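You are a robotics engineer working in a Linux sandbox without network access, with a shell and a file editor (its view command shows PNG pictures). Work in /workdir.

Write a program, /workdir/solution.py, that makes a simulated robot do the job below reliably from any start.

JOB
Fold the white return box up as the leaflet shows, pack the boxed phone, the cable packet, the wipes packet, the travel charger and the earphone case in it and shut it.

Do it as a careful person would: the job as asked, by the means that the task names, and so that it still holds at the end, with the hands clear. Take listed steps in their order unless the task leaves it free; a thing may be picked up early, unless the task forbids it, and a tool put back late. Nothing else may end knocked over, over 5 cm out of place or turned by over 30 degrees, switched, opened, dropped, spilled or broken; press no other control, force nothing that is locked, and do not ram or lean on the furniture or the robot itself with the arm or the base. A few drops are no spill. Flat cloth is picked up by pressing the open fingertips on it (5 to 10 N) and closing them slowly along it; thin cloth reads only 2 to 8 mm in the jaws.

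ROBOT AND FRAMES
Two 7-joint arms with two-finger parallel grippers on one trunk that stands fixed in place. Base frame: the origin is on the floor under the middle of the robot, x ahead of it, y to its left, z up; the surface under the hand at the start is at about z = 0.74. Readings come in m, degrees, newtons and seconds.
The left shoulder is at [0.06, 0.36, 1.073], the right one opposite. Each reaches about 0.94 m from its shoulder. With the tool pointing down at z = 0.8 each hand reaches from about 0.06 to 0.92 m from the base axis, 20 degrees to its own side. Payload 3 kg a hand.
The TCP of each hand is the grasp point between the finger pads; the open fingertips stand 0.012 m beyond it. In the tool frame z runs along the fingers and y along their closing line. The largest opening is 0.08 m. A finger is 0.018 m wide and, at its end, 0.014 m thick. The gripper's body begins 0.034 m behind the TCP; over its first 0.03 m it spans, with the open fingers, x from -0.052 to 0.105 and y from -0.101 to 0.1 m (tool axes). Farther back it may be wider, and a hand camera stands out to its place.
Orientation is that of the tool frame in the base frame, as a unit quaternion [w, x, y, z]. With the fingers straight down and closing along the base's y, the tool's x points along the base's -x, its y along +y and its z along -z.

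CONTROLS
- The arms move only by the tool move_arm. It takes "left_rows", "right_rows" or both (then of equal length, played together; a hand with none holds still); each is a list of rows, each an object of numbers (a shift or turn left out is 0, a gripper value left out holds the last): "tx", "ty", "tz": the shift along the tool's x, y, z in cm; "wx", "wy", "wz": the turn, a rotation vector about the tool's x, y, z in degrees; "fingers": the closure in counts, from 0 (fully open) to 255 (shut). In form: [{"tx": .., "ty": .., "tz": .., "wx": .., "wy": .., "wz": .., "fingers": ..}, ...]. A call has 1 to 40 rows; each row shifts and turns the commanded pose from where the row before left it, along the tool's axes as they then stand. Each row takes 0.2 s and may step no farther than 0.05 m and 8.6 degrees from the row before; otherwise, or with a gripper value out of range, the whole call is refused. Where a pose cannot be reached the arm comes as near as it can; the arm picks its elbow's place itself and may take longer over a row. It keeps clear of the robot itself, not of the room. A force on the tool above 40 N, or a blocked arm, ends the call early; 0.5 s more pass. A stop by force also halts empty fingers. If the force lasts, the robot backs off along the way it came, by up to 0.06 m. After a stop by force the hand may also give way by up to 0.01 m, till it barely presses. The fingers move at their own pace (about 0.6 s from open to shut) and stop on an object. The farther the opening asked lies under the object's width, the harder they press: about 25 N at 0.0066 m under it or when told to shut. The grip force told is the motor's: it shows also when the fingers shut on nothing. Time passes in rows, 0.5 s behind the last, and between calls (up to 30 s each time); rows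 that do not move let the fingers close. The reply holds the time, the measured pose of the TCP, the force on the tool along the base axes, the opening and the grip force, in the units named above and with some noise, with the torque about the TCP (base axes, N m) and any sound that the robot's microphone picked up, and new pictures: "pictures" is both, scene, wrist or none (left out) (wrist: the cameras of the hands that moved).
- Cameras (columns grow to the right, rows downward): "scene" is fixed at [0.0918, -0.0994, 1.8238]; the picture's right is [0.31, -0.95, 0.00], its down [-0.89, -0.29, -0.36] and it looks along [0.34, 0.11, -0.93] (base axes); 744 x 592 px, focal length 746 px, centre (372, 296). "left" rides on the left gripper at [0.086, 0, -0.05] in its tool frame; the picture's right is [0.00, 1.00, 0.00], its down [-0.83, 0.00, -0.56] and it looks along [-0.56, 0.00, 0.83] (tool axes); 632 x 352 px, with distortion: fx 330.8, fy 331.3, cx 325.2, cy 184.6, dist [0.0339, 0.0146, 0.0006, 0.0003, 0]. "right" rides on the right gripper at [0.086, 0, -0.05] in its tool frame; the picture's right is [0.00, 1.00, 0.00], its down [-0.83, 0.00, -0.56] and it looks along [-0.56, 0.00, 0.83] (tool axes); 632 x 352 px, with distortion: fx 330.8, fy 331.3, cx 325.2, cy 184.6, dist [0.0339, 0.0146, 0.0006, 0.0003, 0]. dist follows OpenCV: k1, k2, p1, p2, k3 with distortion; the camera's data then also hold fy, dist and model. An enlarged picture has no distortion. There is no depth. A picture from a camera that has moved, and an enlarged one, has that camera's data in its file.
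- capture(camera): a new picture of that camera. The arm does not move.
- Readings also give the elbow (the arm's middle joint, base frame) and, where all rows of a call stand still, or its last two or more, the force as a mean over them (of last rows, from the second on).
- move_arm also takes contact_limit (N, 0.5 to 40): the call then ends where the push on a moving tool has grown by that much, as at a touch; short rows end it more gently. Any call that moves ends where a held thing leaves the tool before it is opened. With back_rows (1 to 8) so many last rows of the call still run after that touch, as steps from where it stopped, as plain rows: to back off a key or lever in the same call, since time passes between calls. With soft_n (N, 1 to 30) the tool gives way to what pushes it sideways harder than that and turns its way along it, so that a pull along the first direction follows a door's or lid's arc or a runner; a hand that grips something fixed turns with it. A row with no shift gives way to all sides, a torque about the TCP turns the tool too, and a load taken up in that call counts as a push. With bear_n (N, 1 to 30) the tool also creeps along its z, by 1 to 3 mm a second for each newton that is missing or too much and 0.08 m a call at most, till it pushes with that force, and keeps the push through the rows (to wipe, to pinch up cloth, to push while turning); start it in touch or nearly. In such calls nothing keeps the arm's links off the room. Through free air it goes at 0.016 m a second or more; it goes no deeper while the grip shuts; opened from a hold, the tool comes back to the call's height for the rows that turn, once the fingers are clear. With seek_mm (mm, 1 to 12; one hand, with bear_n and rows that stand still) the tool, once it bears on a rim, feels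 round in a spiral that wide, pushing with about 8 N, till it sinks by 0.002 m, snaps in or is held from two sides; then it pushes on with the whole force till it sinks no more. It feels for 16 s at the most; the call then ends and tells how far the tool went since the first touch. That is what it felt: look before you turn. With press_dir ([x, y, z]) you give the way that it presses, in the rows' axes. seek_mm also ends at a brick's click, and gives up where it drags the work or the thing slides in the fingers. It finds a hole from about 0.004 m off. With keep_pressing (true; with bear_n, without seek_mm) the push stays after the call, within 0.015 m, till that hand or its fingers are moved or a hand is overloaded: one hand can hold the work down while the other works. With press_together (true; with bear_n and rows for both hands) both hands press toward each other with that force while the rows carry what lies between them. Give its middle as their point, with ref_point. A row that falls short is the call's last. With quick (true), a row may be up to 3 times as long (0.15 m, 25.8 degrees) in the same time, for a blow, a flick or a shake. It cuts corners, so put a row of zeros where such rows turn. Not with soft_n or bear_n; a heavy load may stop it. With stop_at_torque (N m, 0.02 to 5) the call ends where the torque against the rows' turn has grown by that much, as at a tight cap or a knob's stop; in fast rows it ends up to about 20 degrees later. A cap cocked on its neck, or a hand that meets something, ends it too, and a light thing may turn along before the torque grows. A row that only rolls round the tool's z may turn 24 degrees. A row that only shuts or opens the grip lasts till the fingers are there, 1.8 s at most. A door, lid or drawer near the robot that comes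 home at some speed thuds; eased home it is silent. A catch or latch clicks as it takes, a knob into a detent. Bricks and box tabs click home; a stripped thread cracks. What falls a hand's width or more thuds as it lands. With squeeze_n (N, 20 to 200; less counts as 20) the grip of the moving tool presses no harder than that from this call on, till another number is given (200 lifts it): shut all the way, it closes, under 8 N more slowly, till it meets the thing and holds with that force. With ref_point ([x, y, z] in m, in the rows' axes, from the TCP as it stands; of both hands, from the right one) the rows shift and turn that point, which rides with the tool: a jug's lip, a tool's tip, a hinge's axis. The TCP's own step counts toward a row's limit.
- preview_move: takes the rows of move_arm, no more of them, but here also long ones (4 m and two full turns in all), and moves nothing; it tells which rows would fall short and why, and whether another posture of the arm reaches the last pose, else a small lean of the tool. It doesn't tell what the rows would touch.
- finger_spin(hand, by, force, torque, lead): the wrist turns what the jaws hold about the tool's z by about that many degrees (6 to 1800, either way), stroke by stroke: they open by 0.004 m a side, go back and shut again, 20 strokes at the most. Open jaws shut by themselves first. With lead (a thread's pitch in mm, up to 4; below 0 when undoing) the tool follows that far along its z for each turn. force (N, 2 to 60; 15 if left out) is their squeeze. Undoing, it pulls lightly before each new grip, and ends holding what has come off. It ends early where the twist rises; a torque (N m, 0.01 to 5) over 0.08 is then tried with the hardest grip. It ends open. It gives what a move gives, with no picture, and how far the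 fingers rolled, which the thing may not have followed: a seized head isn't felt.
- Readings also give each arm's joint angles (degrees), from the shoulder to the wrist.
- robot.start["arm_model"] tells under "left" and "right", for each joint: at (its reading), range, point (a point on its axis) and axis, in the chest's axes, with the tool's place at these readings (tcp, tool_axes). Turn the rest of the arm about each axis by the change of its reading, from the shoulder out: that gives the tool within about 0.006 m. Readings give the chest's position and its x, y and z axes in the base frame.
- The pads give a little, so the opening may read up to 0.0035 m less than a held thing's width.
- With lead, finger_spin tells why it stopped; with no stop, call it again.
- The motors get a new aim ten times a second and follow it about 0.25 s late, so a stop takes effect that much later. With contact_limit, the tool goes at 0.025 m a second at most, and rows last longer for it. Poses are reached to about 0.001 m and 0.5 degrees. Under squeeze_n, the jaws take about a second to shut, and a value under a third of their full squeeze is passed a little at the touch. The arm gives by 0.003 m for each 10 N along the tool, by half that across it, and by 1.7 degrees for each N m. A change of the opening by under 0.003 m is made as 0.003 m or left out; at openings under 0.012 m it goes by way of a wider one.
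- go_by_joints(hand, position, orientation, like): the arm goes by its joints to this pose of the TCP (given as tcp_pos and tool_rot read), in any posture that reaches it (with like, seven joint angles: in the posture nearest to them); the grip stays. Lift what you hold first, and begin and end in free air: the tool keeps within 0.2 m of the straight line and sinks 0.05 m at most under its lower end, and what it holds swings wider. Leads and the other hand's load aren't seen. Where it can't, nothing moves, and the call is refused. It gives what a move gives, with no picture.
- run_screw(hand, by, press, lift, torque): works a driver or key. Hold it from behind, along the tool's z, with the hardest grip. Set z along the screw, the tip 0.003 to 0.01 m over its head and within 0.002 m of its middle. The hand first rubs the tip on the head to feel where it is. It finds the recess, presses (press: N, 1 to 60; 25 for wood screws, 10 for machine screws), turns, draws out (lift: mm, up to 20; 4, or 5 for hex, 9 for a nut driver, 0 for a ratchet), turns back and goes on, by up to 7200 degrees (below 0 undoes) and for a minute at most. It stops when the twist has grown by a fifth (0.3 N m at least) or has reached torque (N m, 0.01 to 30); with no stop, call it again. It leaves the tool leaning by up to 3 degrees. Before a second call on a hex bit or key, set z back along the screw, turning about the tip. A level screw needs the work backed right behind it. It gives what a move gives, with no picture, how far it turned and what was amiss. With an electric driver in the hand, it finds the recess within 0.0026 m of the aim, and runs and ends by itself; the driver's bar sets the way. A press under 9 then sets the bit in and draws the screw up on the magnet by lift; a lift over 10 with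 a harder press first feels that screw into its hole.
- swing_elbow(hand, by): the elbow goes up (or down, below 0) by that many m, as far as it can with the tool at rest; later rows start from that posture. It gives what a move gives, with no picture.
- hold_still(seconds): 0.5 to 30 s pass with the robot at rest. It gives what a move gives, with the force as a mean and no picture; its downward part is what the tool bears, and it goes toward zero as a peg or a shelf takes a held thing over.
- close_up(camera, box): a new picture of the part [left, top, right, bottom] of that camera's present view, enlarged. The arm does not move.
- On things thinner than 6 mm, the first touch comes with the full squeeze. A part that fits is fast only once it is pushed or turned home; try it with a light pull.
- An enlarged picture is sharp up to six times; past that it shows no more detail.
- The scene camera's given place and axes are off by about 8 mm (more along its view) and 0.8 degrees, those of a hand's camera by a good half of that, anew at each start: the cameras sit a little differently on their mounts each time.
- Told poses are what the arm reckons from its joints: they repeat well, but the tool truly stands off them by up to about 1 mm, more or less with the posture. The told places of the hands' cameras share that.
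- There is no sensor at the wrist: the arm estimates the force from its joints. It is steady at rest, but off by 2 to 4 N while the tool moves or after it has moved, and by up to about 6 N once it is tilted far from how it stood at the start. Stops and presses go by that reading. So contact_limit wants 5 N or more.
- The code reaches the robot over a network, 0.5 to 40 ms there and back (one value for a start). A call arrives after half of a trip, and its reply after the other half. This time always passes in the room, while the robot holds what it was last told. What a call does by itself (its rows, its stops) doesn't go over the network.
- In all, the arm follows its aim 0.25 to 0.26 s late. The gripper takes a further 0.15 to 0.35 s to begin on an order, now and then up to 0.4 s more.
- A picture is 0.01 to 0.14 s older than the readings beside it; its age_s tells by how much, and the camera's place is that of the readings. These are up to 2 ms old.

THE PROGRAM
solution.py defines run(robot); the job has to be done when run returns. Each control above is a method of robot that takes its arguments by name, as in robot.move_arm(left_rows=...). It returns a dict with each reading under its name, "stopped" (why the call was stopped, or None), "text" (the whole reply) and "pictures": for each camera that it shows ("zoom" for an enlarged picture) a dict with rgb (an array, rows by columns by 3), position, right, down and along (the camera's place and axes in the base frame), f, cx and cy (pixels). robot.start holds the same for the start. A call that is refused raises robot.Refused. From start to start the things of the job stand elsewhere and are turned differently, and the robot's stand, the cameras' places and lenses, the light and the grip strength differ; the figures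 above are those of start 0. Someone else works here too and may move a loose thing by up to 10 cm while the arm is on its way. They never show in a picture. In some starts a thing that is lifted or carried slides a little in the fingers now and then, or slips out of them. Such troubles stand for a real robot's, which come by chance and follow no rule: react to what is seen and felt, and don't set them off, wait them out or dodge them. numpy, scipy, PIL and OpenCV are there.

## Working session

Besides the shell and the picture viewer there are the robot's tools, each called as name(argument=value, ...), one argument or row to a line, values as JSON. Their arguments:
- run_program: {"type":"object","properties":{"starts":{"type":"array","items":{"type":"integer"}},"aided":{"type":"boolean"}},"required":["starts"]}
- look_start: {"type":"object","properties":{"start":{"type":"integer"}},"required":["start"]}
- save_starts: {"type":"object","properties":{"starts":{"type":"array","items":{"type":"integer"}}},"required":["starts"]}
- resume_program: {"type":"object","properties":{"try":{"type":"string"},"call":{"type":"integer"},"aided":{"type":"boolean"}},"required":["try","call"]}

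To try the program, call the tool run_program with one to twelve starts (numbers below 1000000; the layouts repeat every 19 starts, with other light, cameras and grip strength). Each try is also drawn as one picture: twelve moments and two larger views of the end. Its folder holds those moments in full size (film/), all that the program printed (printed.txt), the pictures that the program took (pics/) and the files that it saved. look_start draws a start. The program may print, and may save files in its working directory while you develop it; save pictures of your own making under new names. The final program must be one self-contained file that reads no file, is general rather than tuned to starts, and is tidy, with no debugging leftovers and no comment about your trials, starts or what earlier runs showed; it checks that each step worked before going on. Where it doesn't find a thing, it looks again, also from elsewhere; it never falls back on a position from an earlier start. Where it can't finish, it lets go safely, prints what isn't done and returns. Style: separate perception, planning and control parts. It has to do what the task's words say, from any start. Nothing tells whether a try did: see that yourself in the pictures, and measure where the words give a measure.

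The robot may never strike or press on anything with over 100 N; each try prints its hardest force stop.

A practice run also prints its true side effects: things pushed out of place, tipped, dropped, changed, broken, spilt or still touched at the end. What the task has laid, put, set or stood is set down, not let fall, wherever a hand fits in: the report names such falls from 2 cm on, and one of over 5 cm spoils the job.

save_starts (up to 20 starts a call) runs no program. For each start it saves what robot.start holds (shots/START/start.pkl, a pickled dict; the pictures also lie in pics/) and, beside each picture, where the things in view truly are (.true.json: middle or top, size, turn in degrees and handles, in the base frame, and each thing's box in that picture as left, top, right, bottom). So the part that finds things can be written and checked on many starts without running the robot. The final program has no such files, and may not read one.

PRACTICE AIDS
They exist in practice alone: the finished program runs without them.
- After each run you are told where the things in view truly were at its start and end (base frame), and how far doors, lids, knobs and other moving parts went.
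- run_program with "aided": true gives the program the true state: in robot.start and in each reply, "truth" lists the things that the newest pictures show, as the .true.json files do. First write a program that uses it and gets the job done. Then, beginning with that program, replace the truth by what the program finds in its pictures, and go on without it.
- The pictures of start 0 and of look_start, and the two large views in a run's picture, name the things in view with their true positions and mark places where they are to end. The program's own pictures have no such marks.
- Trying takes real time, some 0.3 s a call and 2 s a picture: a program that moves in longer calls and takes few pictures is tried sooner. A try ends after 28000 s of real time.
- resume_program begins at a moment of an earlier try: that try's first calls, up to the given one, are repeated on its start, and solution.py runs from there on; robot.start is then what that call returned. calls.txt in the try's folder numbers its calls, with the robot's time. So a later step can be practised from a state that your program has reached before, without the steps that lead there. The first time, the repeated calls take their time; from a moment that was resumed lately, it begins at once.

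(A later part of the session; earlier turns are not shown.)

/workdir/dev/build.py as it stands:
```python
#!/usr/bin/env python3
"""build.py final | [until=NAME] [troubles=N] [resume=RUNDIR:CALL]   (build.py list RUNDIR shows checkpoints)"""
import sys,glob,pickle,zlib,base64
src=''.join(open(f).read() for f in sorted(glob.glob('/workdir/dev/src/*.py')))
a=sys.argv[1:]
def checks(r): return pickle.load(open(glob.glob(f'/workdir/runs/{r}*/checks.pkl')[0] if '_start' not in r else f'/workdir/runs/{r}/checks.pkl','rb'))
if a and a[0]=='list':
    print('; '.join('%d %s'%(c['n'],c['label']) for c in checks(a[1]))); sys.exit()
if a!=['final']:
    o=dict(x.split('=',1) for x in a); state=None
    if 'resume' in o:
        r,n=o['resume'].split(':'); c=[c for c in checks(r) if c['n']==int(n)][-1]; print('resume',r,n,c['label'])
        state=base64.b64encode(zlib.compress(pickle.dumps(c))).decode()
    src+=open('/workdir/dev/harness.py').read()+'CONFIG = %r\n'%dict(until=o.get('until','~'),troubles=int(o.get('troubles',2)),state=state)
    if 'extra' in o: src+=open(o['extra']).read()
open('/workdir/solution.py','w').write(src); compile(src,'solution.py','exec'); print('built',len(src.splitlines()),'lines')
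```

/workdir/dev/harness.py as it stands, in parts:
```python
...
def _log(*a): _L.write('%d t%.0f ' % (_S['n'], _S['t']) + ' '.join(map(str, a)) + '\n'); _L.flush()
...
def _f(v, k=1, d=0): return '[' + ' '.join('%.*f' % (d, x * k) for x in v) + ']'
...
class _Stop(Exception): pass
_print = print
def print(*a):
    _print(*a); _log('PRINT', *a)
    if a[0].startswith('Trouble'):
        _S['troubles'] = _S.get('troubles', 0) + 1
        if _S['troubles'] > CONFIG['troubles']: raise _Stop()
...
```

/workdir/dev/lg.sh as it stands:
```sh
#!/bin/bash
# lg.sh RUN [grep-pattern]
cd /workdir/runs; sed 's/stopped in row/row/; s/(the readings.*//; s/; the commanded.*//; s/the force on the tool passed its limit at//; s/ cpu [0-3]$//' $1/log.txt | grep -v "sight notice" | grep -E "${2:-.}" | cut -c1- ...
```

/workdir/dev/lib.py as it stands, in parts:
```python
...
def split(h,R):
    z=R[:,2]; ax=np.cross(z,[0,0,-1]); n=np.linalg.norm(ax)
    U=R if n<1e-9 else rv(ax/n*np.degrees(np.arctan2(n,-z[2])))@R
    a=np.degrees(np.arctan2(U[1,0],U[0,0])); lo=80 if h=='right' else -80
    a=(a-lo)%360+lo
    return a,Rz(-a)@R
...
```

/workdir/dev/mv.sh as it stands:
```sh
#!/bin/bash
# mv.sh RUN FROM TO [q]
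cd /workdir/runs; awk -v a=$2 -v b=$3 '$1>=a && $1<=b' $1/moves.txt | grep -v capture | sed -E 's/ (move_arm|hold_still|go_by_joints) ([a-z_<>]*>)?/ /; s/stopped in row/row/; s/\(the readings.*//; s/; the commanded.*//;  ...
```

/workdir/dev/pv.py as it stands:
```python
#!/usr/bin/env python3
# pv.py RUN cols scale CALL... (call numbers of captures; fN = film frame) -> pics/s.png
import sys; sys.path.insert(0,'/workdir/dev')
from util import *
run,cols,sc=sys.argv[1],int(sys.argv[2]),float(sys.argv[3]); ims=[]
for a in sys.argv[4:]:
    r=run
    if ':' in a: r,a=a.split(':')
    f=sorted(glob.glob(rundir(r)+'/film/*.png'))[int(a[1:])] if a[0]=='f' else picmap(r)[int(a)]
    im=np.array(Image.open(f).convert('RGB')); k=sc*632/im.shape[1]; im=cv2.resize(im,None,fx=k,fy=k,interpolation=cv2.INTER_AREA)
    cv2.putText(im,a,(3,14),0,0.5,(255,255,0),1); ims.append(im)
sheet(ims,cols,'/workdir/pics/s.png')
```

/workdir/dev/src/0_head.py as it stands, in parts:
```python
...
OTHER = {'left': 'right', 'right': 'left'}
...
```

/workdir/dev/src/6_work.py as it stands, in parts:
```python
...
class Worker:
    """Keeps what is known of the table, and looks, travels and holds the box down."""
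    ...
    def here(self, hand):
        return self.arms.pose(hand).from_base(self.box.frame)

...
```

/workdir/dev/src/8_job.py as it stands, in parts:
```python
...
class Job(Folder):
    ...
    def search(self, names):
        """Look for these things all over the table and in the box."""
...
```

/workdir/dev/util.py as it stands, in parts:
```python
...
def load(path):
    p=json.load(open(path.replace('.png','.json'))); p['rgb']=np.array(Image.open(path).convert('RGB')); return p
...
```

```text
truly, at the start (base frame, m): white return box middle [0.556, -0.044, 0.741], turned 166.0 degrees; boxed phone middle [0.477, 0.338, 0.748], turned -108.0 degrees; white return box inside top [0.555, -0.046, 0.743], turned 166.0 degrees; cable packet middle [0.643, 0.203, 0.75], turned -168.0 degrees; wipes packet middle [0.748, -0.413, 0.749], turned -164.0 degrees; travel charger middle [0.643, -0.407, 0.751], turned 39.0 degrees; earphone case middle [0.49, -0.513, 0.751], turned -164.0 degrees; white return box lid middle [0.504, -0.249, 0.741], turned to 0.0 degrees (shut 90.0, open 0.0); white return box right lid wing middle [0.389, -0.223, 0.741], turned to 0.0 degrees (shut 90.0, open 0.0); white return box lid flap middle [0.479, -0.344, 0.741], turned to 0.0 degrees (shut 90.0, open 0.0); white return box back wall middle [0.529, -0.149, 0.741], turned to -0.0 degrees (shut 90.0, open 0.0); white return box right front ear middle [0.458, 0.092, 0.741], turned to -0.0 degrees (shut 90.0, open 0.0); white return box right back ear middle [0.405, -0.117, 0.741], turned to 0.0 degrees (shut 90.0, open 0.0); white return box left lid wing middle [0.617, -0.281, 0.741], turned to 0.0 degrees (shut 90.0, open 0.0); white return box right side middle [0.431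, -0.013, 0.741], turned to 0.0 degrees (shut 90.0, open 0.0); white return box front wall middle [0.582, 0.061, 0.741], turned to -0.0 degrees (shut 90.0, open 0.0)
truly, at the end (base frame, m): white return box wall top middle [0.513, 0.113, 0.795], turned to 86.2 degrees (shut 90.0, open 0.0); white return box front wall middle [0.513, 0.117, 0.768], turned to 89.5 degrees (shut 90.0, open 0.0); white return box inner wall middle [0.512, 0.11, 0.769], turned to 93.0 degrees (shut 90.0, open 0.0); white return box lid flap middle [0.512, 0.105, 0.767], turned to 86.2 degrees (shut 90.0, open 0.0)
truly, parts that move: white return box lid turns from 90 (shut) to 0 (open) degrees: 0 at the start, -0.1 to 93.7 on the way, 93.7 at the end; white return box right lid wing turns from 90 (shut) to 0 (open) degrees: 0 at the start, 0 to 150.5 on the way, 88.3 at the end; white return box lid flap turns from 90 (shut) to 0 (open) degrees: 0 at the start, 0 to 104.1 on the way, 86.2 at the end; white return box back wall turns from 90 (shut) to 0 (open) degrees: -0 at the start, -1.2 to 90.5 on the way, 88.4 at the end; white return box right front ear turns from 90 (shut) to 0 (open) degrees: -0 at the start, -42.8 to 153.8 on the way, 89.6 at the end; white return box right back ear turns from 90 (shut) to 0 (open) degrees: 0 at the start, -43.1 to 153.4 on the way, 90.3 at the end; white return box left lid wing turns from 90 (shut) to 0 (open) degrees: 0 at the start, 0 to 148.3 on the way, 88 at the end; white return box right side turns from 90 (shut) to 0 (open) degrees: 0 at the start, 0 to 152.2 on the way, 89.6 at the end
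The box is folded, packed and shut.

start 14: the program ran to its end; ended at 404 s after 320 calls; force stops 5, the hardest at 49 N; side effects: rb box lid is still touched; rb box inner is still touched; picture: runs/065_start14/film.png
truly, at the start (base frame, m): white return box middle [0.55, -0.051, 0.741], turned 170.0 degrees; boxed phone middle [0.409, 0.349, 0.748], turned 2.0 degrees; white return box inside top [0.549, -0.053, 0.743], turned 170.0 degrees; cable packet middle [0.583, 0.284, 0.75], turned -122.0 degrees; wipes packet middle [0.39, -0.413, 0.749], turned -21.0 degrees; travel charger middle [0.553, -0.462, 0.751], turned -19.0 degrees; white return box lid flap middle [0.496, -0.356, 0.741], turned to 0.0 degrees (shut 90.0, open 0.0); white return box lid middle [0.513, -0.259, 0.741], turned to 0.0 degrees (shut 90.0, open 0.0); white return box left lid wing middle [0.628, -0.283, 0.741], turned to 0.0 degrees (shut 90.0, open 0.0); white return box right lid wing middle [0.397, -0.242, 0.741], turned to 0.0 degrees (shut 90.0, open 0.0); white return box inner wall middle [0.579, 0.113, 0.741], turned to -0.0 degrees (shut 90.0, open 0.0); white return box wall top middle [0.574, 0.085, 0.741], turned to -0.0 degrees (shut 90.0, open 0.0); white return box front wall middle [0.569, 0.055, 0.741], turned to -0.0 degrees (shut 90.0, open 0.0); white return box back wall middle [0.531, -0.158, 0.741], turned to -0.0 degrees (shut 90.0, open 0.0); white return box left front ear middle [0.695, 0.032, 0.741], turned to -0.0 degrees (shut 90.0, open 0.0); white return box left back ear middle [0.657, -0.18, 0.741], turned to 0.0 degrees (shut 90.0, open 0.0)
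truly, at the end (base frame, m): white return box middle [0.485, 0.011, 0.742], turned 180.0 degrees; boxed phone middle [0.409, 0.349, 0.748], turned 2.0 degrees; white return box inside top [0.485, 0.009, 0.743], turned 180.0 degrees; cable packet middle [0.664, 0.266, 0.75], turned -121.0 degrees; wipes packet middle [0.39, -0.413, 0.749], turned -21.0 degrees; white return box front wall middle [0.485, 0.118, 0.75], turned to 17.9 degrees (shut 90.0, open 0.0); white return box inner wall middle [0.485, 0.147, 0.787], turned to 67.1 degrees (shut 90.0, open 0.0); white return box wall top middle [0.485, 0.146, 0.759], turned to 8.9 degrees (shut 90.0, open 0.0); white return box back wall middle [0.484, -0.097, 0.742], turned to -0.8 degrees (shut 90.0, open 0.0); white return box lid middle [0.484, -0.2, 0.741], turned to 0.6 degrees (shut 90.0, open 0.0); white return box left front ear middle [0.559, 0.089, 0.771], turned to 90.4 degrees (shut 90.0, open 0.0); white return box right front ear middle [0.398, 0.107, 0.773], turned to 52.3 degrees (shut 90.0, open 0.0); white return box left back ear middle [0.594, -0.096, 0.768], turned to -10.6 degrees (shut 90.0, open 0.0); white return box right back ear middle [0.367, -0.095, 0.765], turned to -19.1 degrees (shut 90.0, open 0.0); white return box left lid wing middle [0.602, -0.204, 0.742], turned to 0.5 degrees (shut 90.0, open 0.0); white return box right lid wing middle [0.367, -0.204, 0.742], turned to 0.6 degrees (shut 90.0, open 0.0)
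truly, parts that move: white return box lid flap turns from 90 (shut) to 0 (open) degrees: 0 at the start, 0 to 0.6 on the way, 0.6 at the end; white return box lid turns from 90 (shut) to 0 (open) degrees: 0 at the start, -0.1 to 0.6 on the way, 0.6 at the end; white return box left lid wing turns from 90 (shut) to 0 (open) degrees: 0 at the start, 0 to 0.5 on the way, 0.5 at the end; white return box right lid wing turns from 90 (shut) to 0 (open) degrees: 0 at the start, 0 to 0.6 on the way, 0.6 at the end; white return box inner wall turns from 90 (shut) to 0 (open) degrees: -0 at the start, -0 to 78.4 on the way, 67.1 at the end; white return box wall top turns from 90 (shut) to 0 (open) degrees: -0 at the start, -0 to 13.6 on the way, 8.9 at the end; white return box front wall turns from 90 (shut) to 0 (open) degrees: -0 at the start, -0.2 to 91.6 on the way, 17.9 at the end; white return box back wall turns from 90 (shut) to 0 (open) degrees: -0 at the start, -0.8 to 0.1 on the way, -0.8 at the end
Trouble making room: the fingers did not close on the cable packet.
Trouble folding the side: the left hand stopped: stopped in row 3 (right hand): the force on the tool passed its limit at 40 N (the readings are from after the stop); the commanded pose is now the measured one.
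Trouble folding the side: the left hand stopped: stopped in row 4 (right hand): the force on the tool passed its limit at 40 N (the readings are from after the stop); the commanded pose is now the measured one.
Trouble folding the ear: the left hand stopped: stopped in row 15 (right hand): the force on the tool passed its limit at 40 N (the readings are from after the stop); the commanded pose is now the measured one.
Trouble folding the front: the left hand stopped: stopped in row 3 (left hand): the force on the tool passed its limit at 49 N (the readings are from after the stop); the commanded pose is now the measured one.
Trouble folding the front: the left hand stopped: stopped in row 3 (right hand): the force on the tool passed its limit at 40 N (the readings are from after the stop); the commanded pose is now the measured one.

start 15: the program ran to its end; ended at 853 s after 583 calls; force stops 1, the hardest at 40 N; side effects: none; picture: runs/065_start15/film.png
truly, at the start (base frame, m): white return box middle [0.502, -0.052, 0.741], turned 148.0 degrees; boxed phone middle [0.416, 0.318, 0.748], turned 82.0 degrees; white return box inside top [0.502, -0.053, 0.743], turned 148.0 degrees; cable packet middle [0.71, 0.284, 0.75], turned 135.0 degrees; wipes packet middle [0.57, -0.401, 0.749], turned -27.0 degrees; travel charger middle [0.729, -0.284, 0.751], turned 16.0 degrees; earphone case middle [0.411, -0.441, 0.751], turned -91.0 degrees; white return box left lid wing middle [0.489, -0.296, 0.741], turned to 0.0 degrees (shut 90.0, open 0.0); white return box lid middle [0.391, -0.231, 0.741], turned to -0.0 degrees (shut 90.0, open 0.0); white return box lid flap middle [0.339, -0.315, 0.741], turned to 0.0 degrees (shut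 90.0, open 0.0); white return box inner wall middle [0.591, 0.091, 0.741], turned to -0.0 degrees (shut 90.0, open 0.0); white return box back wall middle [0.445, -0.144, 0.741], turned to -0.0 degrees (shut 90.0, open 0.0); white return box wall top middle [0.575, 0.066, 0.741], turned to -0.0 degrees (shut 90.0, open 0.0); white return box left back ear middle [0.554, -0.21, 0.741], turned to 0.0 degrees (shut 90.0, open 0.0); white return box right lid wing middle [0.289, -0.172, 0.741], turned to 0.0 degrees (shut 90.0, open 0.0); white return box front wall middle [0.56, 0.04, 0.741], turned to -0.0 degrees (shut 90.0, open 0.0)
truly, at the end (base frame, m): white return box inside top [0.472, 0.023, 0.743], turned -180.0 degrees; white return box wall top middle [0.471, 0.103, 0.795], turned to 87.5 degrees (shut 90.0, open 0.0); white return box front wall middle [0.471, 0.106, 0.768], turned to 89.5 degrees (shut 90.0, open 0.0); white return box inner wall middle [0.471, 0.099, 0.769], turned to 91.8 degrees (shut 90.0, open 0.0); white return box lid flap middle [0.471, 0.095, 0.767], turned to 85.7 degrees (shut 90.0, open 0.0)
truly, parts that move: white return box left lid wing turns from 90 (shut) to 0 (open) degrees: 0 at the start, 0 to 147.1 on the way, 88 at the end; white return box lid turns from 90 (shut) to 0 (open) degrees: -0 at the start, -0.1 to 94.1 on the way, 94.1 at the end; white return box lid flap turns from 90 (shut) to 0 (open) degrees: 0 at the start, 0 to 103.8 on the way, 85.7 at the end; white return box inner wall turns from 90 (shut) to 0 (open) degrees: -0 at the start, -0 to 124.6 on the way, 91.8 at the end; white return box back wall turns from 90 (shut) to 0 (open) degrees: -0 at the start, -1.2 to 90.5 on the way, 87.9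 at the end; white return box wall top turns from 90 (shut) to 0 (open) degrees: -0 at the start, -3 to 88.5 on the way, 87.5 at the end; white return box left back ear turns from 90 (shut) to 0 (open) degrees: 0 at the start, -28 to 153.3 on the way, 89.8 at the end; white return box right lid wing turns from 90 (shut) to 0 (open) degrees: 0 at the start, 0 to 150 on the way, 88.1 at the end
Trouble folding the ear: the left hand stopped: stopped in row 15 (right hand): the force on the tool passed its limit at 40 N (the readings are from after the stop); the commanded pose is now the measured one.
Trouble packing the travel charger: the right hand stopped: stopped in row 5 (right hand): the held thing left the tool; the commanded pose is now the measured one.
The box is folded, packed and shut.

start 16: the program ran to its end; ended at 943 s after 631 calls; force stops 2, the hardest at 40 N; side effects: none; picture: runs/065_start16/film.png
truly, at the start (base frame, m): white return box middle [0.658, -0.026, 0.741], turned 167.0 degrees; boxed phone middle [0.445, 0.119, 0.748], turned 94.0 degrees; white return box inside top [0.657, -0.027, 0.743], turned 167.0 degrees; cable packet middle [0.62, 0.255, 0.75], turned 154.0 degrees; wipes packet middle [0.641, -0.467, 0.749], turned -170.0 degrees; travel charger middle [0.514, -0.437, 0.751], turned 24.0 degrees; earphone case middle [0.461, -0.335, 0.751], turned 76.0 degrees; white return box lid flap middle [0.59, -0.328, 0.741], turned to 0.0 degrees (shut 90.0, open 0.0); white return box right lid wing middle [0.496, -0.209, 0.741], turned to 0.0 degrees (shut 90.0, open 0.0); white return box lid middle [0.611, -0.232, 0.741], turned to 0.0 degrees (shut 90.0, open 0.0); white return box right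 back ear middle [0.509, -0.103, 0.741], turned to 0.0 degrees (shut 90.0, open 0.0); white return box left lid wing middle [0.725, -0.261, 0.741], turned to 0.0 degrees (shut 90.0, open 0.0); white return box right side middle [0.533, 0.002, 0.741], turned to 0.0 degrees (shut 90.0, open 0.0); white return box back wall middle [0.634, -0.131, 0.741], turned to -0.0 degrees (shut 90.0, open 0.0); white return box right front ear middle [0.556, 0.107, 0.741], turned to -0.0 degrees (shut 90.0, open 0.0); white return box left back ear middle [0.759, -0.159, 0.741], turned to 0.0 degrees (shut 90.0, open 0.0)
truly, at the end (base frame, m): white return box inside top [0.584, 0.036, 0.743], turned 179.0 degrees; white return box wall top middle [0.586, 0.116, 0.795], turned to 86.7 degrees (shut 90.0, open 0.0)
truly, parts that move: white return box lid flap turns from 90 (shut) to 0 (open) degrees: 0 at the start, 0 to 104.2 on the way, 87.6 at the end; white return box right lid wing turns from 90 (shut) to 0 (open) degrees: 0 at the start, 0 to 150.1 on the way, 88.2 at the end; white return box lid turns from 90 (shut) to 0 (open) degrees: 0 at the start, -0.1 to 92.5 on the way, 92.5 at the end; white return box right back ear turns from 90 (shut) to 0 (open) degrees: 0 at the start, -43.3 to 153.5 on the way, 89.6 at the end; white return box left lid wing turns from 90 (shut) to 0 (open) degrees: 0 at the start, 0 to 147 on the way, 88.1 at the end; white return box right side turns from 90 (shut) to 0 (open) degrees: 0 at the start, 0 to 152.2 on the way, 89.5 at the end; white return box back wall turns from 90 (shut) to 0 (open) degrees: -0 at the start, -1.2 to 90.5 on the way, 90 at the end; white return box right front ear turns from 90 (shut) to 0 (open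) degrees: -0 at the start, -43 to 154.7 on the way, 89.6 at the end
Trouble making room: the fingers did not close on the cable packet.
Trouble folding the side: the left hand stopped: stopped in row 4 (right hand): the force on the tool passed its limit at 40 N (the readings are from after the stop); the commanded pose is now the measured one.
Trouble folding the side: the left hand stopped: stopped in row 4 (right hand): the force on the tool passed its limit at 40 N (the readings are from after the stop); the commanded pose is now the measured one.
The box is folded, packed and shut.

start 1: the program ran to its end; ended at 945 s after 641 calls; force stops 3, the hardest at 40 N; side effects: none; picture: runs/065_start1/film.png
truly, at the start (base frame, m): white return box middle [0.534, -0.162, 0.741], turned -173.0 degrees; boxed phone middle [0.616, 0.263, 0.748], turned 107.0 degrees; white return box inside top [0.534, -0.164, 0.743], turned -173.0 degrees; cable packet middle [0.659, 0.112, 0.75], turned -147.0 degrees; wipes packet middle [0.782, -0.472, 0.749], turned 80.0 degrees; travel charger middle [0.514, -0.587, 0.751], turned 74.0 degrees; earphone case middle [0.856, -0.411, 0.751], turned 65.0 degrees; white return box right lid wing middle [0.443, -0.389, 0.741], turned to 0.0 degrees (shut 90.0, open 0.0); white return box lid middle [0.559, -0.372, 0.741], turned to 0.0 degrees (shut 90.0, open 0.0); white return box right back ear middle [0.42, -0.284, 0.741], turned to 0.0 degrees (shut 90.0, open 0.0); white return box lid flap middle [0.571, -0.47, 0.741], turned to 0.0 degrees (shut 90.0, open 0.0); white return box back wall middle [0.547, -0.27, 0.741], turned to -0.0 degrees (shut 90.0, open 0.0); white return box right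 side middle [0.407, -0.177, 0.741], turned to 0.0 degrees (shut 90.0, open 0.0); white return box left lid wing middle [0.676, -0.362, 0.741], turned to 0.0 degrees (shut 90.0, open 0.0); white return box right front ear middle [0.394, -0.071, 0.741], turned to -0.0 degrees (shut 90.0, open 0.0); white return box inner wall middle [0.514, 0.004, 0.741], turned to -0.0 degrees (shut 90.0, open 0.0)
truly, at the end (base frame, m): white return box middle [0.557, 0.036, 0.741], turned -180.0 degrees; white return box wall top middle [0.556, 0.115, 0.795], turned to 87.8 degrees (shut 90.0, open 0.0); white return box front wall middle [0.556, 0.118, 0.768], turned to 89.5 degrees (shut 90.0, open 0.0)
truly, parts that move: white return box right lid wing turns from 90 (shut) to 0 (open) degrees: 0 at the start, 0 to 150.2 on the way, 88.1 at the end; white return box lid turns from 90 (shut) to 0 (open) degrees: 0 at the start, -0.1 to 94.3 on the way, 94.3 at the end; white return box right back ear turns from 90 (shut) to 0 (open) degrees: 0 at the start, -43.5 to 154.3 on the way, 89.5 at the end; white return box lid flap turns from 90 (shut) to 0 (open) degrees: 0 at the start, 0 to 102.7 on the way, 85.6 at the end; white return box back wall turns from 90 (shut) to 0 (open) degrees: -0 at the start, -1 to 90.5 on the way, 87.9 at the end; white return box right side turns from 90 (shut) to 0 (open) degrees: 0 at the start, 0 to 152.4 on the way, 89.6 at the end; white return box left lid wing turns from 90 (shut) to 0 (open) degrees: 0 at the start, 0 to 148.6 on the way, 88.1 at the end; white return box right front ear turns from 90 (shut) to 0 (open) degrees: -0 at the start, -43.2 to 154.7 on the way, 89.6 at the end
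Trouble folding the side: the left hand stopped: stopped in row 5 (right hand): the force on the tool passed its limit at 40 N (the readings are from after the stop); the commanded pose is now the measured one.
Trouble folding the side: the left hand stopped: stopped in row 4 (left hand): the force on the tool passed its limit at 40 N (the readings are from after the stop); the commanded pose is now the measured one.
Trouble folding the side: the left hand stopped: stopped in row 3 (left hand): the force on the tool passed its limit at 40 N (the readings are from after the stop); the commanded pose is now the measured one.
The box is folded, packed and shut.

start 18: the program ran to its end; ended at 936 s after 617 calls; force stops 1, the hardest at 40 N; side effects: none; picture: runs/065_start18/film.png
truly, at the start (base frame, m): white return box middle [0.611, -0.036, 0.741], turned 168.0 degrees; boxed phone middle [0.649, 0.28, 0.748], turned -143.0 degrees; white return box inside top [0.61, -0.038, 0.743], turned 168.0 degrees; cable packet middle [0.853, 0.173, 0.75], turned -115.0 degrees; wipes packet middle [0.746, -0.388, 0.749], turned 170.0 degrees; travel charger middle [0.847, -0.157, 0.751], turned -59.0 degrees; earphone case middle [0.581, -0.445, 0.751], turned 91.0 degrees; white return box right front ear middle [0.508, 0.096, 0.741], turned to -0.0 degrees (shut 90.0, open 0.0); white return box wall top middle [0.639, 0.099, 0.741], turned to -0.0 degrees (shut 90.0, open 0.0); white return box inner wall middle [0.645, 0.128, 0.741], turned to -0.0 degrees (shut 90.0, open 0.0); white return box front wall middle [0.633, 0.07, 0.741], turned to -0.0 degrees (shut 90.0, open 0.0); white return box right side middle [0.485, -0.009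, 0.741], turned to 0.0 degrees (shut 90.0, open 0.0); white return box right lid wing middle [0.451, -0.221, 0.741], turned to 0.0 degrees (shut 90.0, open 0.0); white return box lid middle [0.566, -0.243, 0.741], turned to -0.0 degrees (shut 90.0, open 0.0); white return box lid flap middle [0.546, -0.339, 0.741], turned to 0.0 degrees (shut 90.0, open 0.0); white return box back wall middle [0.588, -0.142, 0.741], turned to -0.0 degrees (shut 90.0, open 0.0)
truly, at the end (base frame, m): white return box wall top middle [0.616, 0.12, 0.795], turned to 86.1 degrees (shut 90.0, open 0.0)
truly, parts that move: white return box right front ear turns from 90 (shut) to 0 (open) degrees: -0 at the start, -18.5 to 156.3 on the way, 89.6 at the end; white return box wall top turns from 90 (shut) to 0 (open) degrees: -0 at the start, -0 to 86.7 on the way, 86.1 at the end; white return box inner wall turns from 90 (shut) to 0 (open) degrees: -0 at the start, -0 to 124.5 on the way, 93.1 at the end; white return box front wall turns from 90 (shut) to 0 (open) degrees: -0 at the start, -0.1 to 90.6 on the way, 89.5 at the end; white return box right side turns from 90 (shut) to 0 (open) degrees: 0 at the start, 0 to 152.8 on the way, 89.9 at the end; white return box right lid wing turns from 90 (shut) to 0 (open) degrees: 0 at the start, 0 to 149.4 on the way, 88.1 at the end; white return box lid turns from 90 (shut) to 0 (open) degrees: -0 at the start, -0.1 to 93.2 on the way, 93.2 at the end; white return box lid flap turns from 90 (shut) to 0 (open) degrees: 0 at the start, 0 to 105.1 on the way, 86.9 at the end
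Trouble folding the side: the left hand stopped: stopped in row 4 (right hand): the force on the tool passed its limit at 40 N (the readings are from after the stop); the commanded pose is now the measured one.
The box is folded, packed and shut.
```

```bash
cd /workdir/dev; for s in 0 4; do ./lg.sh 065_start$s '' 190 | sed -n '/== fold the lid/,$p' | cut -c1-150 | head -24; done
```

```text
377 t565 == fold the lid's wings and flap
384 t573 look inspect moved 1 err[-0.6 1.0] -0.8 flap 20/26 *back 29/28 *lid 5/6
399 t595 look inspect moved 2 err[-0.9 1.1] -0.5 flap 20/26 *back 29/28 *lid 4/6
402 t598 look hold moved 1 err[-1.0 2.0] -0.5 flap 20/26 *back 28/28 *lid 6/6
404 t602 look hold moved 1 err[-1.2 1.2] -0.4 flap 20/26 *back 24/28 *lid 11/6
410 t611 look hold moved 0 err[-0.9 -2.4] -0.4 flap 20/26
415 t619 ! fold_lid_rims>lift row 4 (right hand):  40 N 
415 t619 PRINT Trouble folding the wing: the right hand stopped: row 4 (right hand):  40 N 
424 t629 look hold moved 1 err[-0.9 0.4] -0.3 flap 20/26 *back 24/25 *lid 5/3 *wing+ 13/0
426 t633 look hold moved 0 err[-1.1 -0.0] -0.3 flap 20/26 *back 25/25 *lid 3/3 wing+ 13/0
432 t641 look hold moved 0 err[-0.9 -1.6] -0.4 flap 20/26 wing+ 13/0
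441 t661 look bend moved 1 err[-1.5 -1.1] -0.4 flap 20/26 *wing+ -1/0
449 t678 look bend moved 0 err[-1.5 -1.0] -0.4 flap 20/26 *wing+ -1/0
457 t695 look bend moved 0 err[-1.6 -0.9] -0.4 flap 20/26 *wing+ -1/0
465 t713 look bend moved 0 err[-1.7 -0.9] -0.4 flap 20/26 *wing+ -1/0
473 t730 look bend moved 0 err[-1.7 -0.9] -0.4 flap 20/26 *wing+ -1/0
473 t730 PRINT Stopped: no success in folding the wing. Not done: fold the lid's wings and flap; pack the wipes packet; pack the earphone case; pack t
481 t741 end cpu 83 side+ 89 side- 89 front 90 top 86 inner 94 back 27 lid 4 flap 26 wing+ 0 wing- 0 ear++ 90 ear+- 90 ear-+ 90 ear-- 90
370 t539 == fold the lid's wings and flap
377 t546 look hold moved 1 err[0.6 1.3] 0.4 *back 25/-1 *lid 10/10
379 t550 look hold moved 0 err[0.8 1.2] 0.5 *back 25/24 *lid 9/10
394 t574 look lift moved 1 err[-0.6 0.1] -0.6 *wing+ 0/1
402 t587 look lift moved 0 err[-0.6 -0.2] -0.5 *wing+ 0/2
410 t601 look lift moved 0 err[0.4 -0.1] -0.4 *wing+ 1/2
418 t614 look lift moved 0 err[0.7 -0.1] -0.4 *wing+ 1/2
426 t628 look lift moved 0 err[0.5 -0.1] -0.3 *wing+ 1/2
426 t628 PRINT Stopped: no success in folding the wing. Not done: fold the lid's wings and flap; pack the wipes packet; pack the earphone case; pack t
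434 t640 end cpu 41 side+ 89 side- 90 front 90 top 88 inner 91 back 26 lid 9 flap 23 wing+ 1 wing- 1 ear++ 90 ear+- 90 ear-+ 89 ear-- 90
```

```bash
cd /workdir/dev; ./mv.sh 065_start0 405 415 | cut -c1-150; ./mv.sh 065_start4 380 400| cut -c1-150; ./mv.sh 065_start15 1 600 | grep -A9 -m1 "wait\|x" >/dev/null; grep -n "== fold the lid" ../runs/065_start15/log.txt; python3 pv.py 065_start0 3 1 423 424 065_start4:394
```

```text
405 t603.8 press l [0.1 147.5 102.7] F[1 0 1] w80.0
406 t608.4 press l [0.1 161.3 22.8] F[1 0 2] w80.0
407 t609.1 press l [-0.8 161.8 19.4] F[2 -0 3] w80.0
408 t610.0 press l [-0.4 161.9 17.9] F[4 -3 15] w80.0
409 t611.2 press l [-0.4 161.9 17.7] F[5 -4 28] w80.0
411 t613.2 swing H[5 -3 27] T[-0.4 0.0 0.2] | r [70.0 256.1 157.6] F[0 -0 -0] w79.6
412 t614.9 swing H[5 -3 27] T[-0.4 0.0 0.2] | r [110.5 225.8 117.5] F[-1 1 2] w79.6
413 t616.1 lift H[5 -3 27] T[-0.4 0.0 0.1] | r [110.0 226.4 34.2] F[0 -1 0] w79.6
414 t617.4 lift H[5 -4 27] T[-0.4 0.0 0.1] | r [110.1 225.9 14.0] F[-4 1 14] w78.4
415 t619.0 lift H[1 -0 3] T[-0.2 0.2 0.1] | r [105.8 225.6 14.2] F[1 -0 1] w79.6 row 4 (right hand):  40 N
380 t552.3 press l [0.1 147.6 103.7] F[2 0 1] w79.4
381 t556.2 press l [-0.1 162.1 22.4] F[1 1 1] w79.4
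382 t557.0 press l [-0.2 162.1 19.3] F[1 1 3] w79.6
383 t557.9 press l [-0.3 162.0 16.8] F[4 -1 13] w79.6
384 t559.1 press l [-0.3 162.0 16.6] F[5 -2 27] w79.6
386 t561.1 swing H[5 -2 27] T[-0.4 -0.2 0.3] | r [67.0 257.4 162.2] F[-1 1 -0] w79.6
387 t562.6 swing H[5 -2 26] T[-0.4 -0.2 0.3] | r [110.0 226.1 117.5] F[-2 1 2] w79.6
388 t563.8 lift H[5 -2 27] T[-0.4 -0.2 0.3] | r [109.8 226.0 34.1] F[0 -0 0] w79.6
389 t565.1 lift H[5 -2 27] T[-0.4 -0.2 0.3] | r [109.9 225.9 13.4] F[-1 -0 3] w79.8
390 t566.5 lift H[4 -2 26] T[-0.4 -0.2 0.3] | r [105.5 226.1 13.2] F[17 -1 12] w80.0
391 t571.2 lift H[4 -2 25] T[-0.3 -0.2 0.3] | r [109.7 225.9 64.0] F[1 1 -1] w79.6
392 t572.4 rise H[4 -1 24] T[-0.3 -0.2 0.3] | r [109.6 225.8 117.5] F[0 1 -2] w79.6
393 t573.9 swing H[5 -2 26] T[-0.3 -0.1 0.3] | r [-0.0 289.9 179.7] F[3 -1 0] w79.6
395 t576.2 swing H[4 -2 26] T[-0.3 -0.2 0.2] | r [109.7 226.1 117.9] F[-1 -0 1] w79.6
396 t577.3 lift H[5 -2 26] T[-0.3 -0.1 0.2] | r [110.0 226.3 34.3] F[1 0 -0] w79.6
397 t578.7 lift H[4 -2 26] T[-0.3 -0.2 0.2] | r [109.8 225.9 13.3] F[1 -1 3] w79.6
398 t580.0 lift H[3 -1 25] T[-0.3 -0.2 0.2] | r [106.8 226.0 13.0] F[20 1 13] w80.0
399 t584.8 lift H[4 -2 26] T[-0.4 -0.3 0.2] | r [109.2 226.2 65.1] F[0 -0 -2] w79.6
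400 t586.0 rise H[3 -2 26] T[-0.4 -0.3 0.2] | r [109.5 225.7 117.0] F[1 -0 -1] w79.6
47:354 t502 == fold the lid's wings and flap
```

View /workdir/pics/s.png

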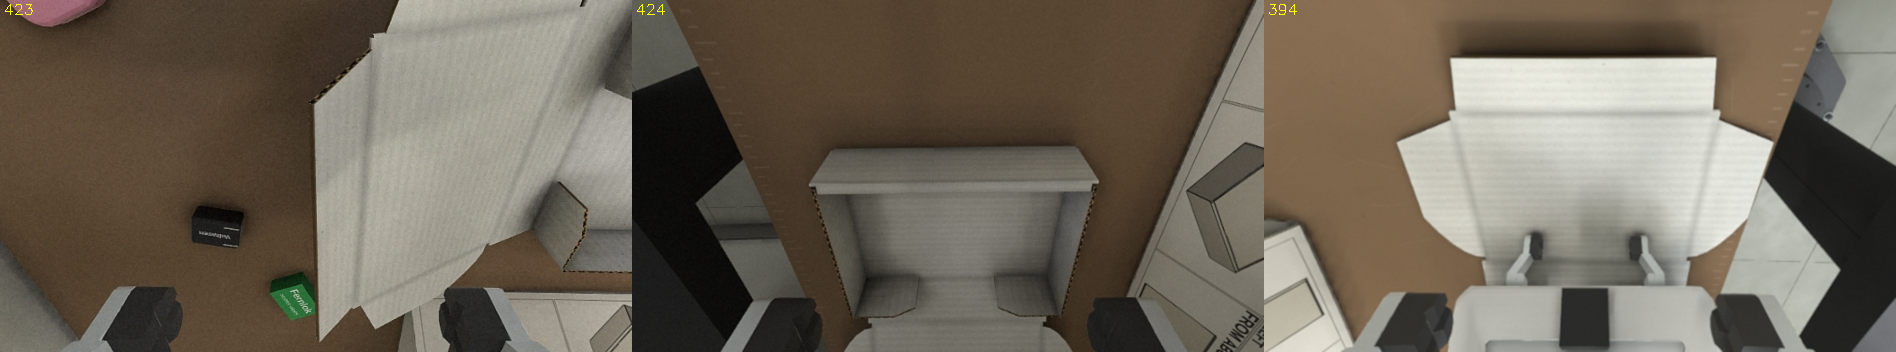

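```bash
cd /workdir/dev; for s in 0 4 15 14 12 13 8; do echo -n "$s: "; grep -hE "room|calibrated" ../runs/065_start$s/log.txt | grep -v Trouble | cut -d' ' -f3- | tr '\n' ' '; python3 - <<END
import pickle
c=pickle.load(open('/workdir/runs/065_start$s/checks.pkl','rb'))
print([ (x['label'][8:14],round(x['box'][0][0]-x['room'][0],3)) for x in c if x['label'] in ('folding the wing','STEP fold the sides up','STEP raise the back wall and the lid')][:3])
END
done; ./mv.sh 065_start15 384 402 | grep lift | head -5 | cut -c1-150; ./lg.sh 065_start15 '' 190 | sed -n '/== fold the lid/,/== pack/p' | cut -c1-120 | grep -v hold
```

```text
0: room [0.286 -0.586 0.522] [0.662 0.046 0.000] box [0.463 0.030 163.340] calibrated err[-1.0 0.8] 0.0 work [0.420 0.035 180.000] [('d the ', np.float64(0.136)), ('se the', np.float64(0.134)), ('the wi', np.float64(0.181))]
4: room [0.338 -0.634 0.474] [0.750 0.054 -6.000] box [0.526 -0.011 188.629] calibrated err[0.0 1.1] -0.6 work [0.472 0.035 180.000] [('d the ', np.float64(0.134)), ('se the', np.float64(0.136)), ('the wi', np.float64(0.136))]
15: room [0.338 -0.582 0.526] [0.742 0.018 -8.000] box [0.503 -0.052 148.095] calibrated err[0.7 -1.0] 0.5 work [0.472 0.035 180.000] [('d the ', np.float64(0.13)), ('se the', np.float64(0.133)), ('the wi', np.float64(0.133))]
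14: room [0.274 -0.630 0.482] [0.718 -0.050 -5.000] box [0.538 -0.049 169.716] calibrated err[0.3 0.7] 0.2 work [0.475 0.035 180.000] [('d the ', np.float64(0.202))]
12: room [0.282 -0.730 0.378] [0.746 -0.142 -8.000] box [0.511 -0.162 158.938] calibrated err[1.6 -0.2] 0.4 work [0.513 0.035 180.000] [('d the ', np.float64(0.226)), ('se the', np.float64(0.228)), ('the wi', np.float64(0.23))]
13: room [0.330 -0.682 0.426] [0.758 -0.034 -7.000] box [0.550 -0.044 165.638] calibrated err[0.2 0.2] -0.2 work [0.510 0.035 180.000] [('d the ', np.float64(0.178)), ('se the', np.float64(0.18)), ('the wi', np.float64(0.181))]
8: room [0.290 -0.582 0.526] [0.778 -0.066 -1.000] box [0.507 -0.013 176.776] calibrated err[-0.1 -1.3] -0.1 work [0.530 0.035 180.000] [('d the ', np.float64(0.236)), ('se the', np.float64(0.239)), ('the wi', np.float64(0.239))]
389 t556.8 lift H[2 -2 24] T[0.1 -0.3 0.2] | r [-110.2 226.2 34.8] F[1 0 1] w80.0
390 t558.1 lift H[1 -1 23] T[0.1 -0.4 0.2] | r [-110.6 226.4 13.8] F[0 2 5] w80.0
391 t559.4 lift H[1 -2 23] T[0.1 -0.4 0.2] | r [-102.2 226.1 13.9] F[-4 3 5] w80.0
392 t560.1 lift H[1 -2 23] T[0.1 -0.3 0.2] | r [-101.1 226.3 13.7] F[-9 1 3] w80.0
393 t560.9 lift H[2 -2 24] T[0.1 -0.3 0.1] | r [-100.6 226.5 13.7] F[-14 1 1] w80.0
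354 t502 == fold the lid's wings and flap
379 t537 look lift moved 1 err[0.6 -1.1] 0.1 flap 15/22 *wing+ 18/20
387 t554 look bend moved 1 err[0.3 -0.6] 0.2 flap 15/22 *wing+ 88/88
397 t568 look lift moved 1 err[1.0 -0.6] 0.8 flap 15/22 *wing- 10/10
405 t586 look bend moved 0 err[1.0 -0.5] 0.7 flap 15/22 *wing- 86/86
415 t605 look bend moved 0 err[0.9 -0.3] 0.7 *flap 58/60
415 t605 == pack the wipes packet
```

```bash
cd /workdir/dev; cat > lifts.py <<'END'
#!/usr/bin/env python3
"""lifts.py RUN [pattern]: one line for each lift"""
import sys,glob,re
for d in sorted(glob.glob('/workdir/runs/%s*'%sys.argv[1])):
    L=[l for l in open(d+'/moves.txt') if 'capture' not in l]; log=open(d+'/log.txt').read().split('\n'); cur=[]; out=[]
    for l in L+['0 x x x']:
        w=l.split()
        if w[3].endswith('>lift'): cur.append(l); continue
        if not cur: continue
        step=cur[0].split()[3].split('>')[0]; n=int(cur[-1].split()[0]); s=''
        for c in cur[1:]:
            m=re.search(r'[lr] \[(\S+) (\S+) (\S+)\] F\[(\S+) (\S+) (\S+)\]',c); H=re.search(r'H\[(\S+) (\S+) (\S+)\]',c)
            a=0 if 'sides' in step or 'rims' in step else 1
            if 'stopped' in c: s+=' STOP%s%s'%(re.search(r'row (\d+)',c)[1],'H' if re.search(r'\((\w)\w+ hand',c)[1]!=m[0][0] else 'W')
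            elif c is not cur[-1]: s+=' %s:%s,%s'%(m[1+a].lstrip('-'),m[4+a].lstrip('-'),m[6]); Hl=H and H[0]
        res=[x for x in log if x and x.split()[0].isdigit() and n<int(x.split()[0])<n+12 and '*' in x][:1]
        res=re.findall(r'\*(?:side|wing|inner|flap)\S* \S+',res[0]) if res else ''
        line='%s %d %s%s%s %s %s'%(d.split('start')[1],n,step[5:9],'-+'[cur[0].split('| ')[-1][3]!='-' if 0 else re.search(r'[lr] \[(-?)',cur[0])[1]!='-'],s,Hl,' '.join(res))
        if len(sys.argv)<3 or re.search(sys.argv[2],line): print(line)
        cur=[]
END
python3 lifts.py 065 ' side'
```

```text
0 121 side+ 121.7:1,5 115.8:10,11 115.5:18,12 H[2 2 23] *side+ 20/20
0 132 side- 122.2:1,5 113.9:3,4 113.3:9,2 112.1:13,2 H[3 1 24] *side- 18/19
1 108 side+ 122.6:1,6 114.6:8,11 114.4:15,13 STOP5H H[0 1 25] *side+ 1/1
1 127 side+ STOP4W H[0 1 25] *side+ 1/1
1 149 side+ 122.5:1,5 115.4:9,11 114.5:15,11 H[-1 -0 22] *side+ 18/17
1 158 side- 122.3:2,3 114.7:7,0 114.2:12,-2 H[-1 1 21] *side- 10/9
10 104 side+ 120.9:0,4 113.8:9,7 113.7:12,6 H[4 4 25] *side+ -0/0
10 114 side+ 121.8:1,5 113.6:3,6 113.5:11,8 113.3:17,10 STOP4H H[0 3 24] *side+ 0/0
10 136 side+ 121.2:1,6 114.6:8,8 113.7:12,8 H[2 2 23] *side+ 0/1
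10 145 side+ 121.2:0,7 113.9:7,8 113.6:14,10 STOP7H H[-1 1 22] *side+ 2/2
10 168 side+ 121.8:1,7 113.9:9,9 113.8:11,7 113.5:18,9 H[2 3 24] *side+ 20/21
10 177 side- 122.9:3,4 115.4:8,-0 115.0:13,-0 H[0 3 23] *side- 19/19
11 107 side+ 122.1:0,4 115.3:10,7 115.1:15,9 H[2 -2 22] *side+ 18/17
11 116 side- 122.0:1,4 114.0:3,3 113.5:11,1 H[0 -1 22] *side- 19/18
12 118 side+ 122.2:1,7 STOP4W H[3 4 27] *side+ -0/0
12 141 side+ 122.3:0,7 115.5:9,8 STOP1W H[3 3 25] *side+ 0/0
12 165 side+ 122.5:1,6 114.1:5,7 113.6:11,8 H[5 5 28] *side+ 17/18
12 173 side- 121.9:1,5 116.0:11,0 H[4 4 28] *side- 10/10
13 98 side+ 122.4:1,7 114.4:5,8 114.2:12,9 H[3 1 26] *side+ 17/18
13 107 side- 121.8:1,5 115.1:10,1 115.0:13,1 H[0 1 26] *side- 19/20
14 117 side+ 122.4:0,11 115.3:8,8 113.8:11,9 113.6:17,10 STOP3H H[2 3 22] *side+ 1/0
14 144 side+ 122.3:2,8 116.1:9,9 114.0:13,9 113.8:18,10 STOP4H H[1 2 24] *side+ 1/1
14 170 side+ 122.6:0,5 115.4:8,7 114.4:13,8 H[-0 4 24] *side+ 20/21
14 179 side- 121.8:2,4 115.2:7,1 114.7:13,-0 H[2 2 25] *side- 17/17
15 106 side+ 122.0:1,2 114.3:5,8 114.0:11,10 H[-1 2 29] *side+ 21/21
15 116 side- 122.7:3,4 115.7:10,2 115.2:19,-1 H[-1 3 29] *side- 10/10
16 144 side+ 121.4:1,8 114.2:7,9 113.9:13,11 STOP4H H[5 1 26] *side+ 1/1
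16 166 side+ 121.2:2,6 113.9:8,8 113.8:14,10 STOP4H H[2 3 26] *side+ 1/1
16 188 side+ 122.0:0,7 114.0:6,9 113.9:13,11 H[4 3 25] *side+ 20/19
16 196 side- 122.7:4,4 115.1:9,2 H[1 3 25] *side- 10/10
18 95 side+ 121.4:0,4 114.8:9,7 114.6:16,9 STOP4H H[4 2 24] *side+ 1/1
18 117 side+ 121.4:0,6 114.9:9,8 114.7:15,10 H[4 4 24] *side+ 21/20
18 126 side- 121.4:5,6 114.3:5,5 114.1:7,4 H[0 2 23] *side- 10/10
4 119 side+ 122.7:2,2 115.1:8,9 114.6:17,10 H[2 3 28] *side+ 19/20
4 129 side- 121.9:4,4 114.4:5,3 114.2:8,2 H[1 3 28] *side- 17/18
8 97 side+ 122.5:0,6 STOP4W H[1 2 26] *side+ -1/0
8 118 side+ 122.5:0,6 STOP4W H[2 2 25] *side+ -0/0
8 141 side+ 122.4:2,3 114.2:6,5 114.1:11,7 H[1 2 27] *side+ 18/18
8 150 side- 121.6:3,6 114.7:7,1 114.5:12,-0 H[-1 1 27] *side- 14/15
```

```bash
cd /workdir/dev; python3 build.py list 065_start16 | tr ';' '\n' | grep -i side | head -4 | tr '\n' ';'; for s in 16 14 10 18 1; do grep -A2 "Trouble folding the side" ../runs/065_start$s/log.txt | grep "look hold" | cut -d' ' -f1,5,6 | tr '\n' ';'; echo; done; cat > /tmp/x.py <<'END'
_go = Worker.go
def go(self, hand, poses, **k):
    import sys
    if sys._getframe(1).f_locals.get('arc') and 'squeeze' in sys._getframe(1).f_locals:
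        L = sys._getframe(1).f_locals; _log('ARC slack %.1f squeeze %.1f more %.1f depth %.1f table %.1f' % tuple(L[n] * 1000 for n in ('slack', 'squeeze', 'more', 'depth', 'table')))
        for p in poses[:7]:
            _log('row', _f(p.position, 1000, 1)); _go(self, hand, [p]); _log('   holder', _f(self.here(OTHER[hand]).position, 1000, 1))
        raise _Stop()
    return _go(self, hand, poses, **k)
Worker.go = go
END
```

```text
 128 STEP fold the sides up; 128 folding the side; 148 folding the side; 170 folding the side;152 moved 3;174 moved 3;
127 moved 3;154 moved 3;
122 moved 3;153 moved 4;
103 moved 3;
116 moved 3;135 moved 1;183 moved 2;
```

```bash
cd /workdir/dev; python3 build.py resume=065_start16:128 extra=/tmp/x.py troubles=0; sed -i "s/^def print(\*a):/def print(*a):/" harness.py
```

```text
resume 065_start16 128 folding the side
built 2395 lines
```

resume_program(
  try="065_start16",
  call=128,
)

```text
start 16: the program ran to its end; ended at 184 s after 22 calls; force stops 0; side effects: rb box is still touched; rb box right side is still touched; picture: runs/066_start16/film.png
truly, at the start (base frame, m): white return box middle [0.658, -0.026, 0.741], turned 167.0 degrees; boxed phone middle [0.445, 0.119, 0.748], turned 94.0 degrees; white return box inside top [0.657, -0.027, 0.743], turned 167.0 degrees; cable packet middle [0.62, 0.255, 0.75], turned 154.0 degrees; wipes packet middle [0.641, -0.467, 0.749], turned -170.0 degrees; travel charger middle [0.514, -0.437, 0.751], turned 24.0 degrees; earphone case middle [0.461, -0.335, 0.751], turned 76.0 degrees; white return box lid flap middle [0.59, -0.328, 0.741], turned to 0.0 degrees (shut 90.0, open 0.0); white return box right lid wing middle [0.496, -0.209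, 0.741], turned to 0.0 degrees (shut 90.0, open 0.0); white return box lid middle [0.611, -0.232, 0.741], turned to 0.0 degrees (shut 90.0, open 0.0); white return box right back ear middle [0.509, -0.103, 0.741], turned to 0.0 degrees (shut 90.0, open 0.0); white return box left lid wing middle [0.725, -0.261, 0.741], turned to 0.0 degrees (shut 90.0, open 0.0); white return box right side middle [0.533, 0.002, 0.741], turned to 0.0 degrees (shut 90.0, open 0.0); white return box back wall middle [0.634, -0.131, 0.741], turned to -0.0 degrees (shut 90.0, open 0.0); white return box right front ear middle [0.556, 0.107, 0.741], turned to -0.0 degrees (shut 90.0, open 0.0); white return box left back ear middle [0.759, -0.159, 0.741], turned to 0.0 degrees (shut 90.0, open 0.0)
truly, at the end (base frame, m): white return box middle [0.575, 0.035, 0.741], turned 180.0 degrees; boxed phone middle [0.446, 0.351, 0.748], turned 94.0 degrees; white return box inside top [0.575, 0.033, 0.743], turned 180.0 degrees; cable packet middle [0.656, 0.306, 0.75], turned 152.0 degrees; wipes packet middle [0.641, -0.467, 0.749], turned -170.0 degrees; earphone case middle [0.431, -0.37, 0.751], turned 76.0 degrees; white return box right front ear middle [0.449, 0.143, 0.752], turned to 0.0 degrees (shut 90.0, open 0.0); white return box right side middle [0.449, 0.036, 0.752], turned to 22.4 degrees (shut 90.0, open 0.0); white return box front wall middle [0.575, 0.143, 0.742], turned to 0.0 degrees (shut 90.0, open 0.0); white return box back wall middle [0.574, -0.073, 0.741], turned to 0.1 degrees (shut 90.0, open 0.0); white return box left side middle [0.703, 0.034, 0.741], turned to 0.0 degrees (shut 90.0, open 0.0); white return box wall top middle [0.576, 0.173, 0.742],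 turned to 0.0 degrees (shut 90.0, open 0.0); white return box inner wall middle [0.576, 0.203, 0.742], turned to 0.0 degrees (shut 90.0, open 0.0); white return box left front ear middle [0.703, 0.142, 0.742], turned to 0.0 degrees (shut 90.0, open 0.0); white return box right back ear middle [0.448, -0.072, 0.752], turned to 0.1 degrees (shut 90.0, open 0.0); white return box left back ear middle [0.702, -0.073, 0.742], turned to 0.1 degrees (shut 90.0, open 0.0)
truly, parts that move: white return box lid flap turns from 90 (shut) to 0 (open) degrees: 0 at the start, 0 to 0 on the way, 0 at the end; white return box right lid wing turns from 90 (shut) to 0 (open) degrees: 0 at the start, 0 to 0 on the way, 0 at the end; white return box lid turns from 90 (shut) to 0 (open) degrees: 0 at the start, 0 to 0.1 on the way, -0 at the end; white return box right back ear turns from 90 (shut) to 0 (open) degrees: 0 at the start, 0 to 0.1 on the way, 0.1 at the end; white return box left lid wing turns from 90 (shut) to 0 (open) degrees: 0 at the start, 0 to 0.1 on the way, 0.1 at the end; white return box right side turns from 90 (shut) to 0 (open) degrees: 0 at the start, 0 to 22.4 on the way, 22.4 at the end; white return box back wall turns from 90 (shut) to 0 (open) degrees: -0 at the start, -0 to 0.1 on the way, 0.1 at the end; white return box right front ear turns from 90 (shut) to 0 (open) degrees: -0 at the start, -0 to -0 on the way, 0 at the end
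```

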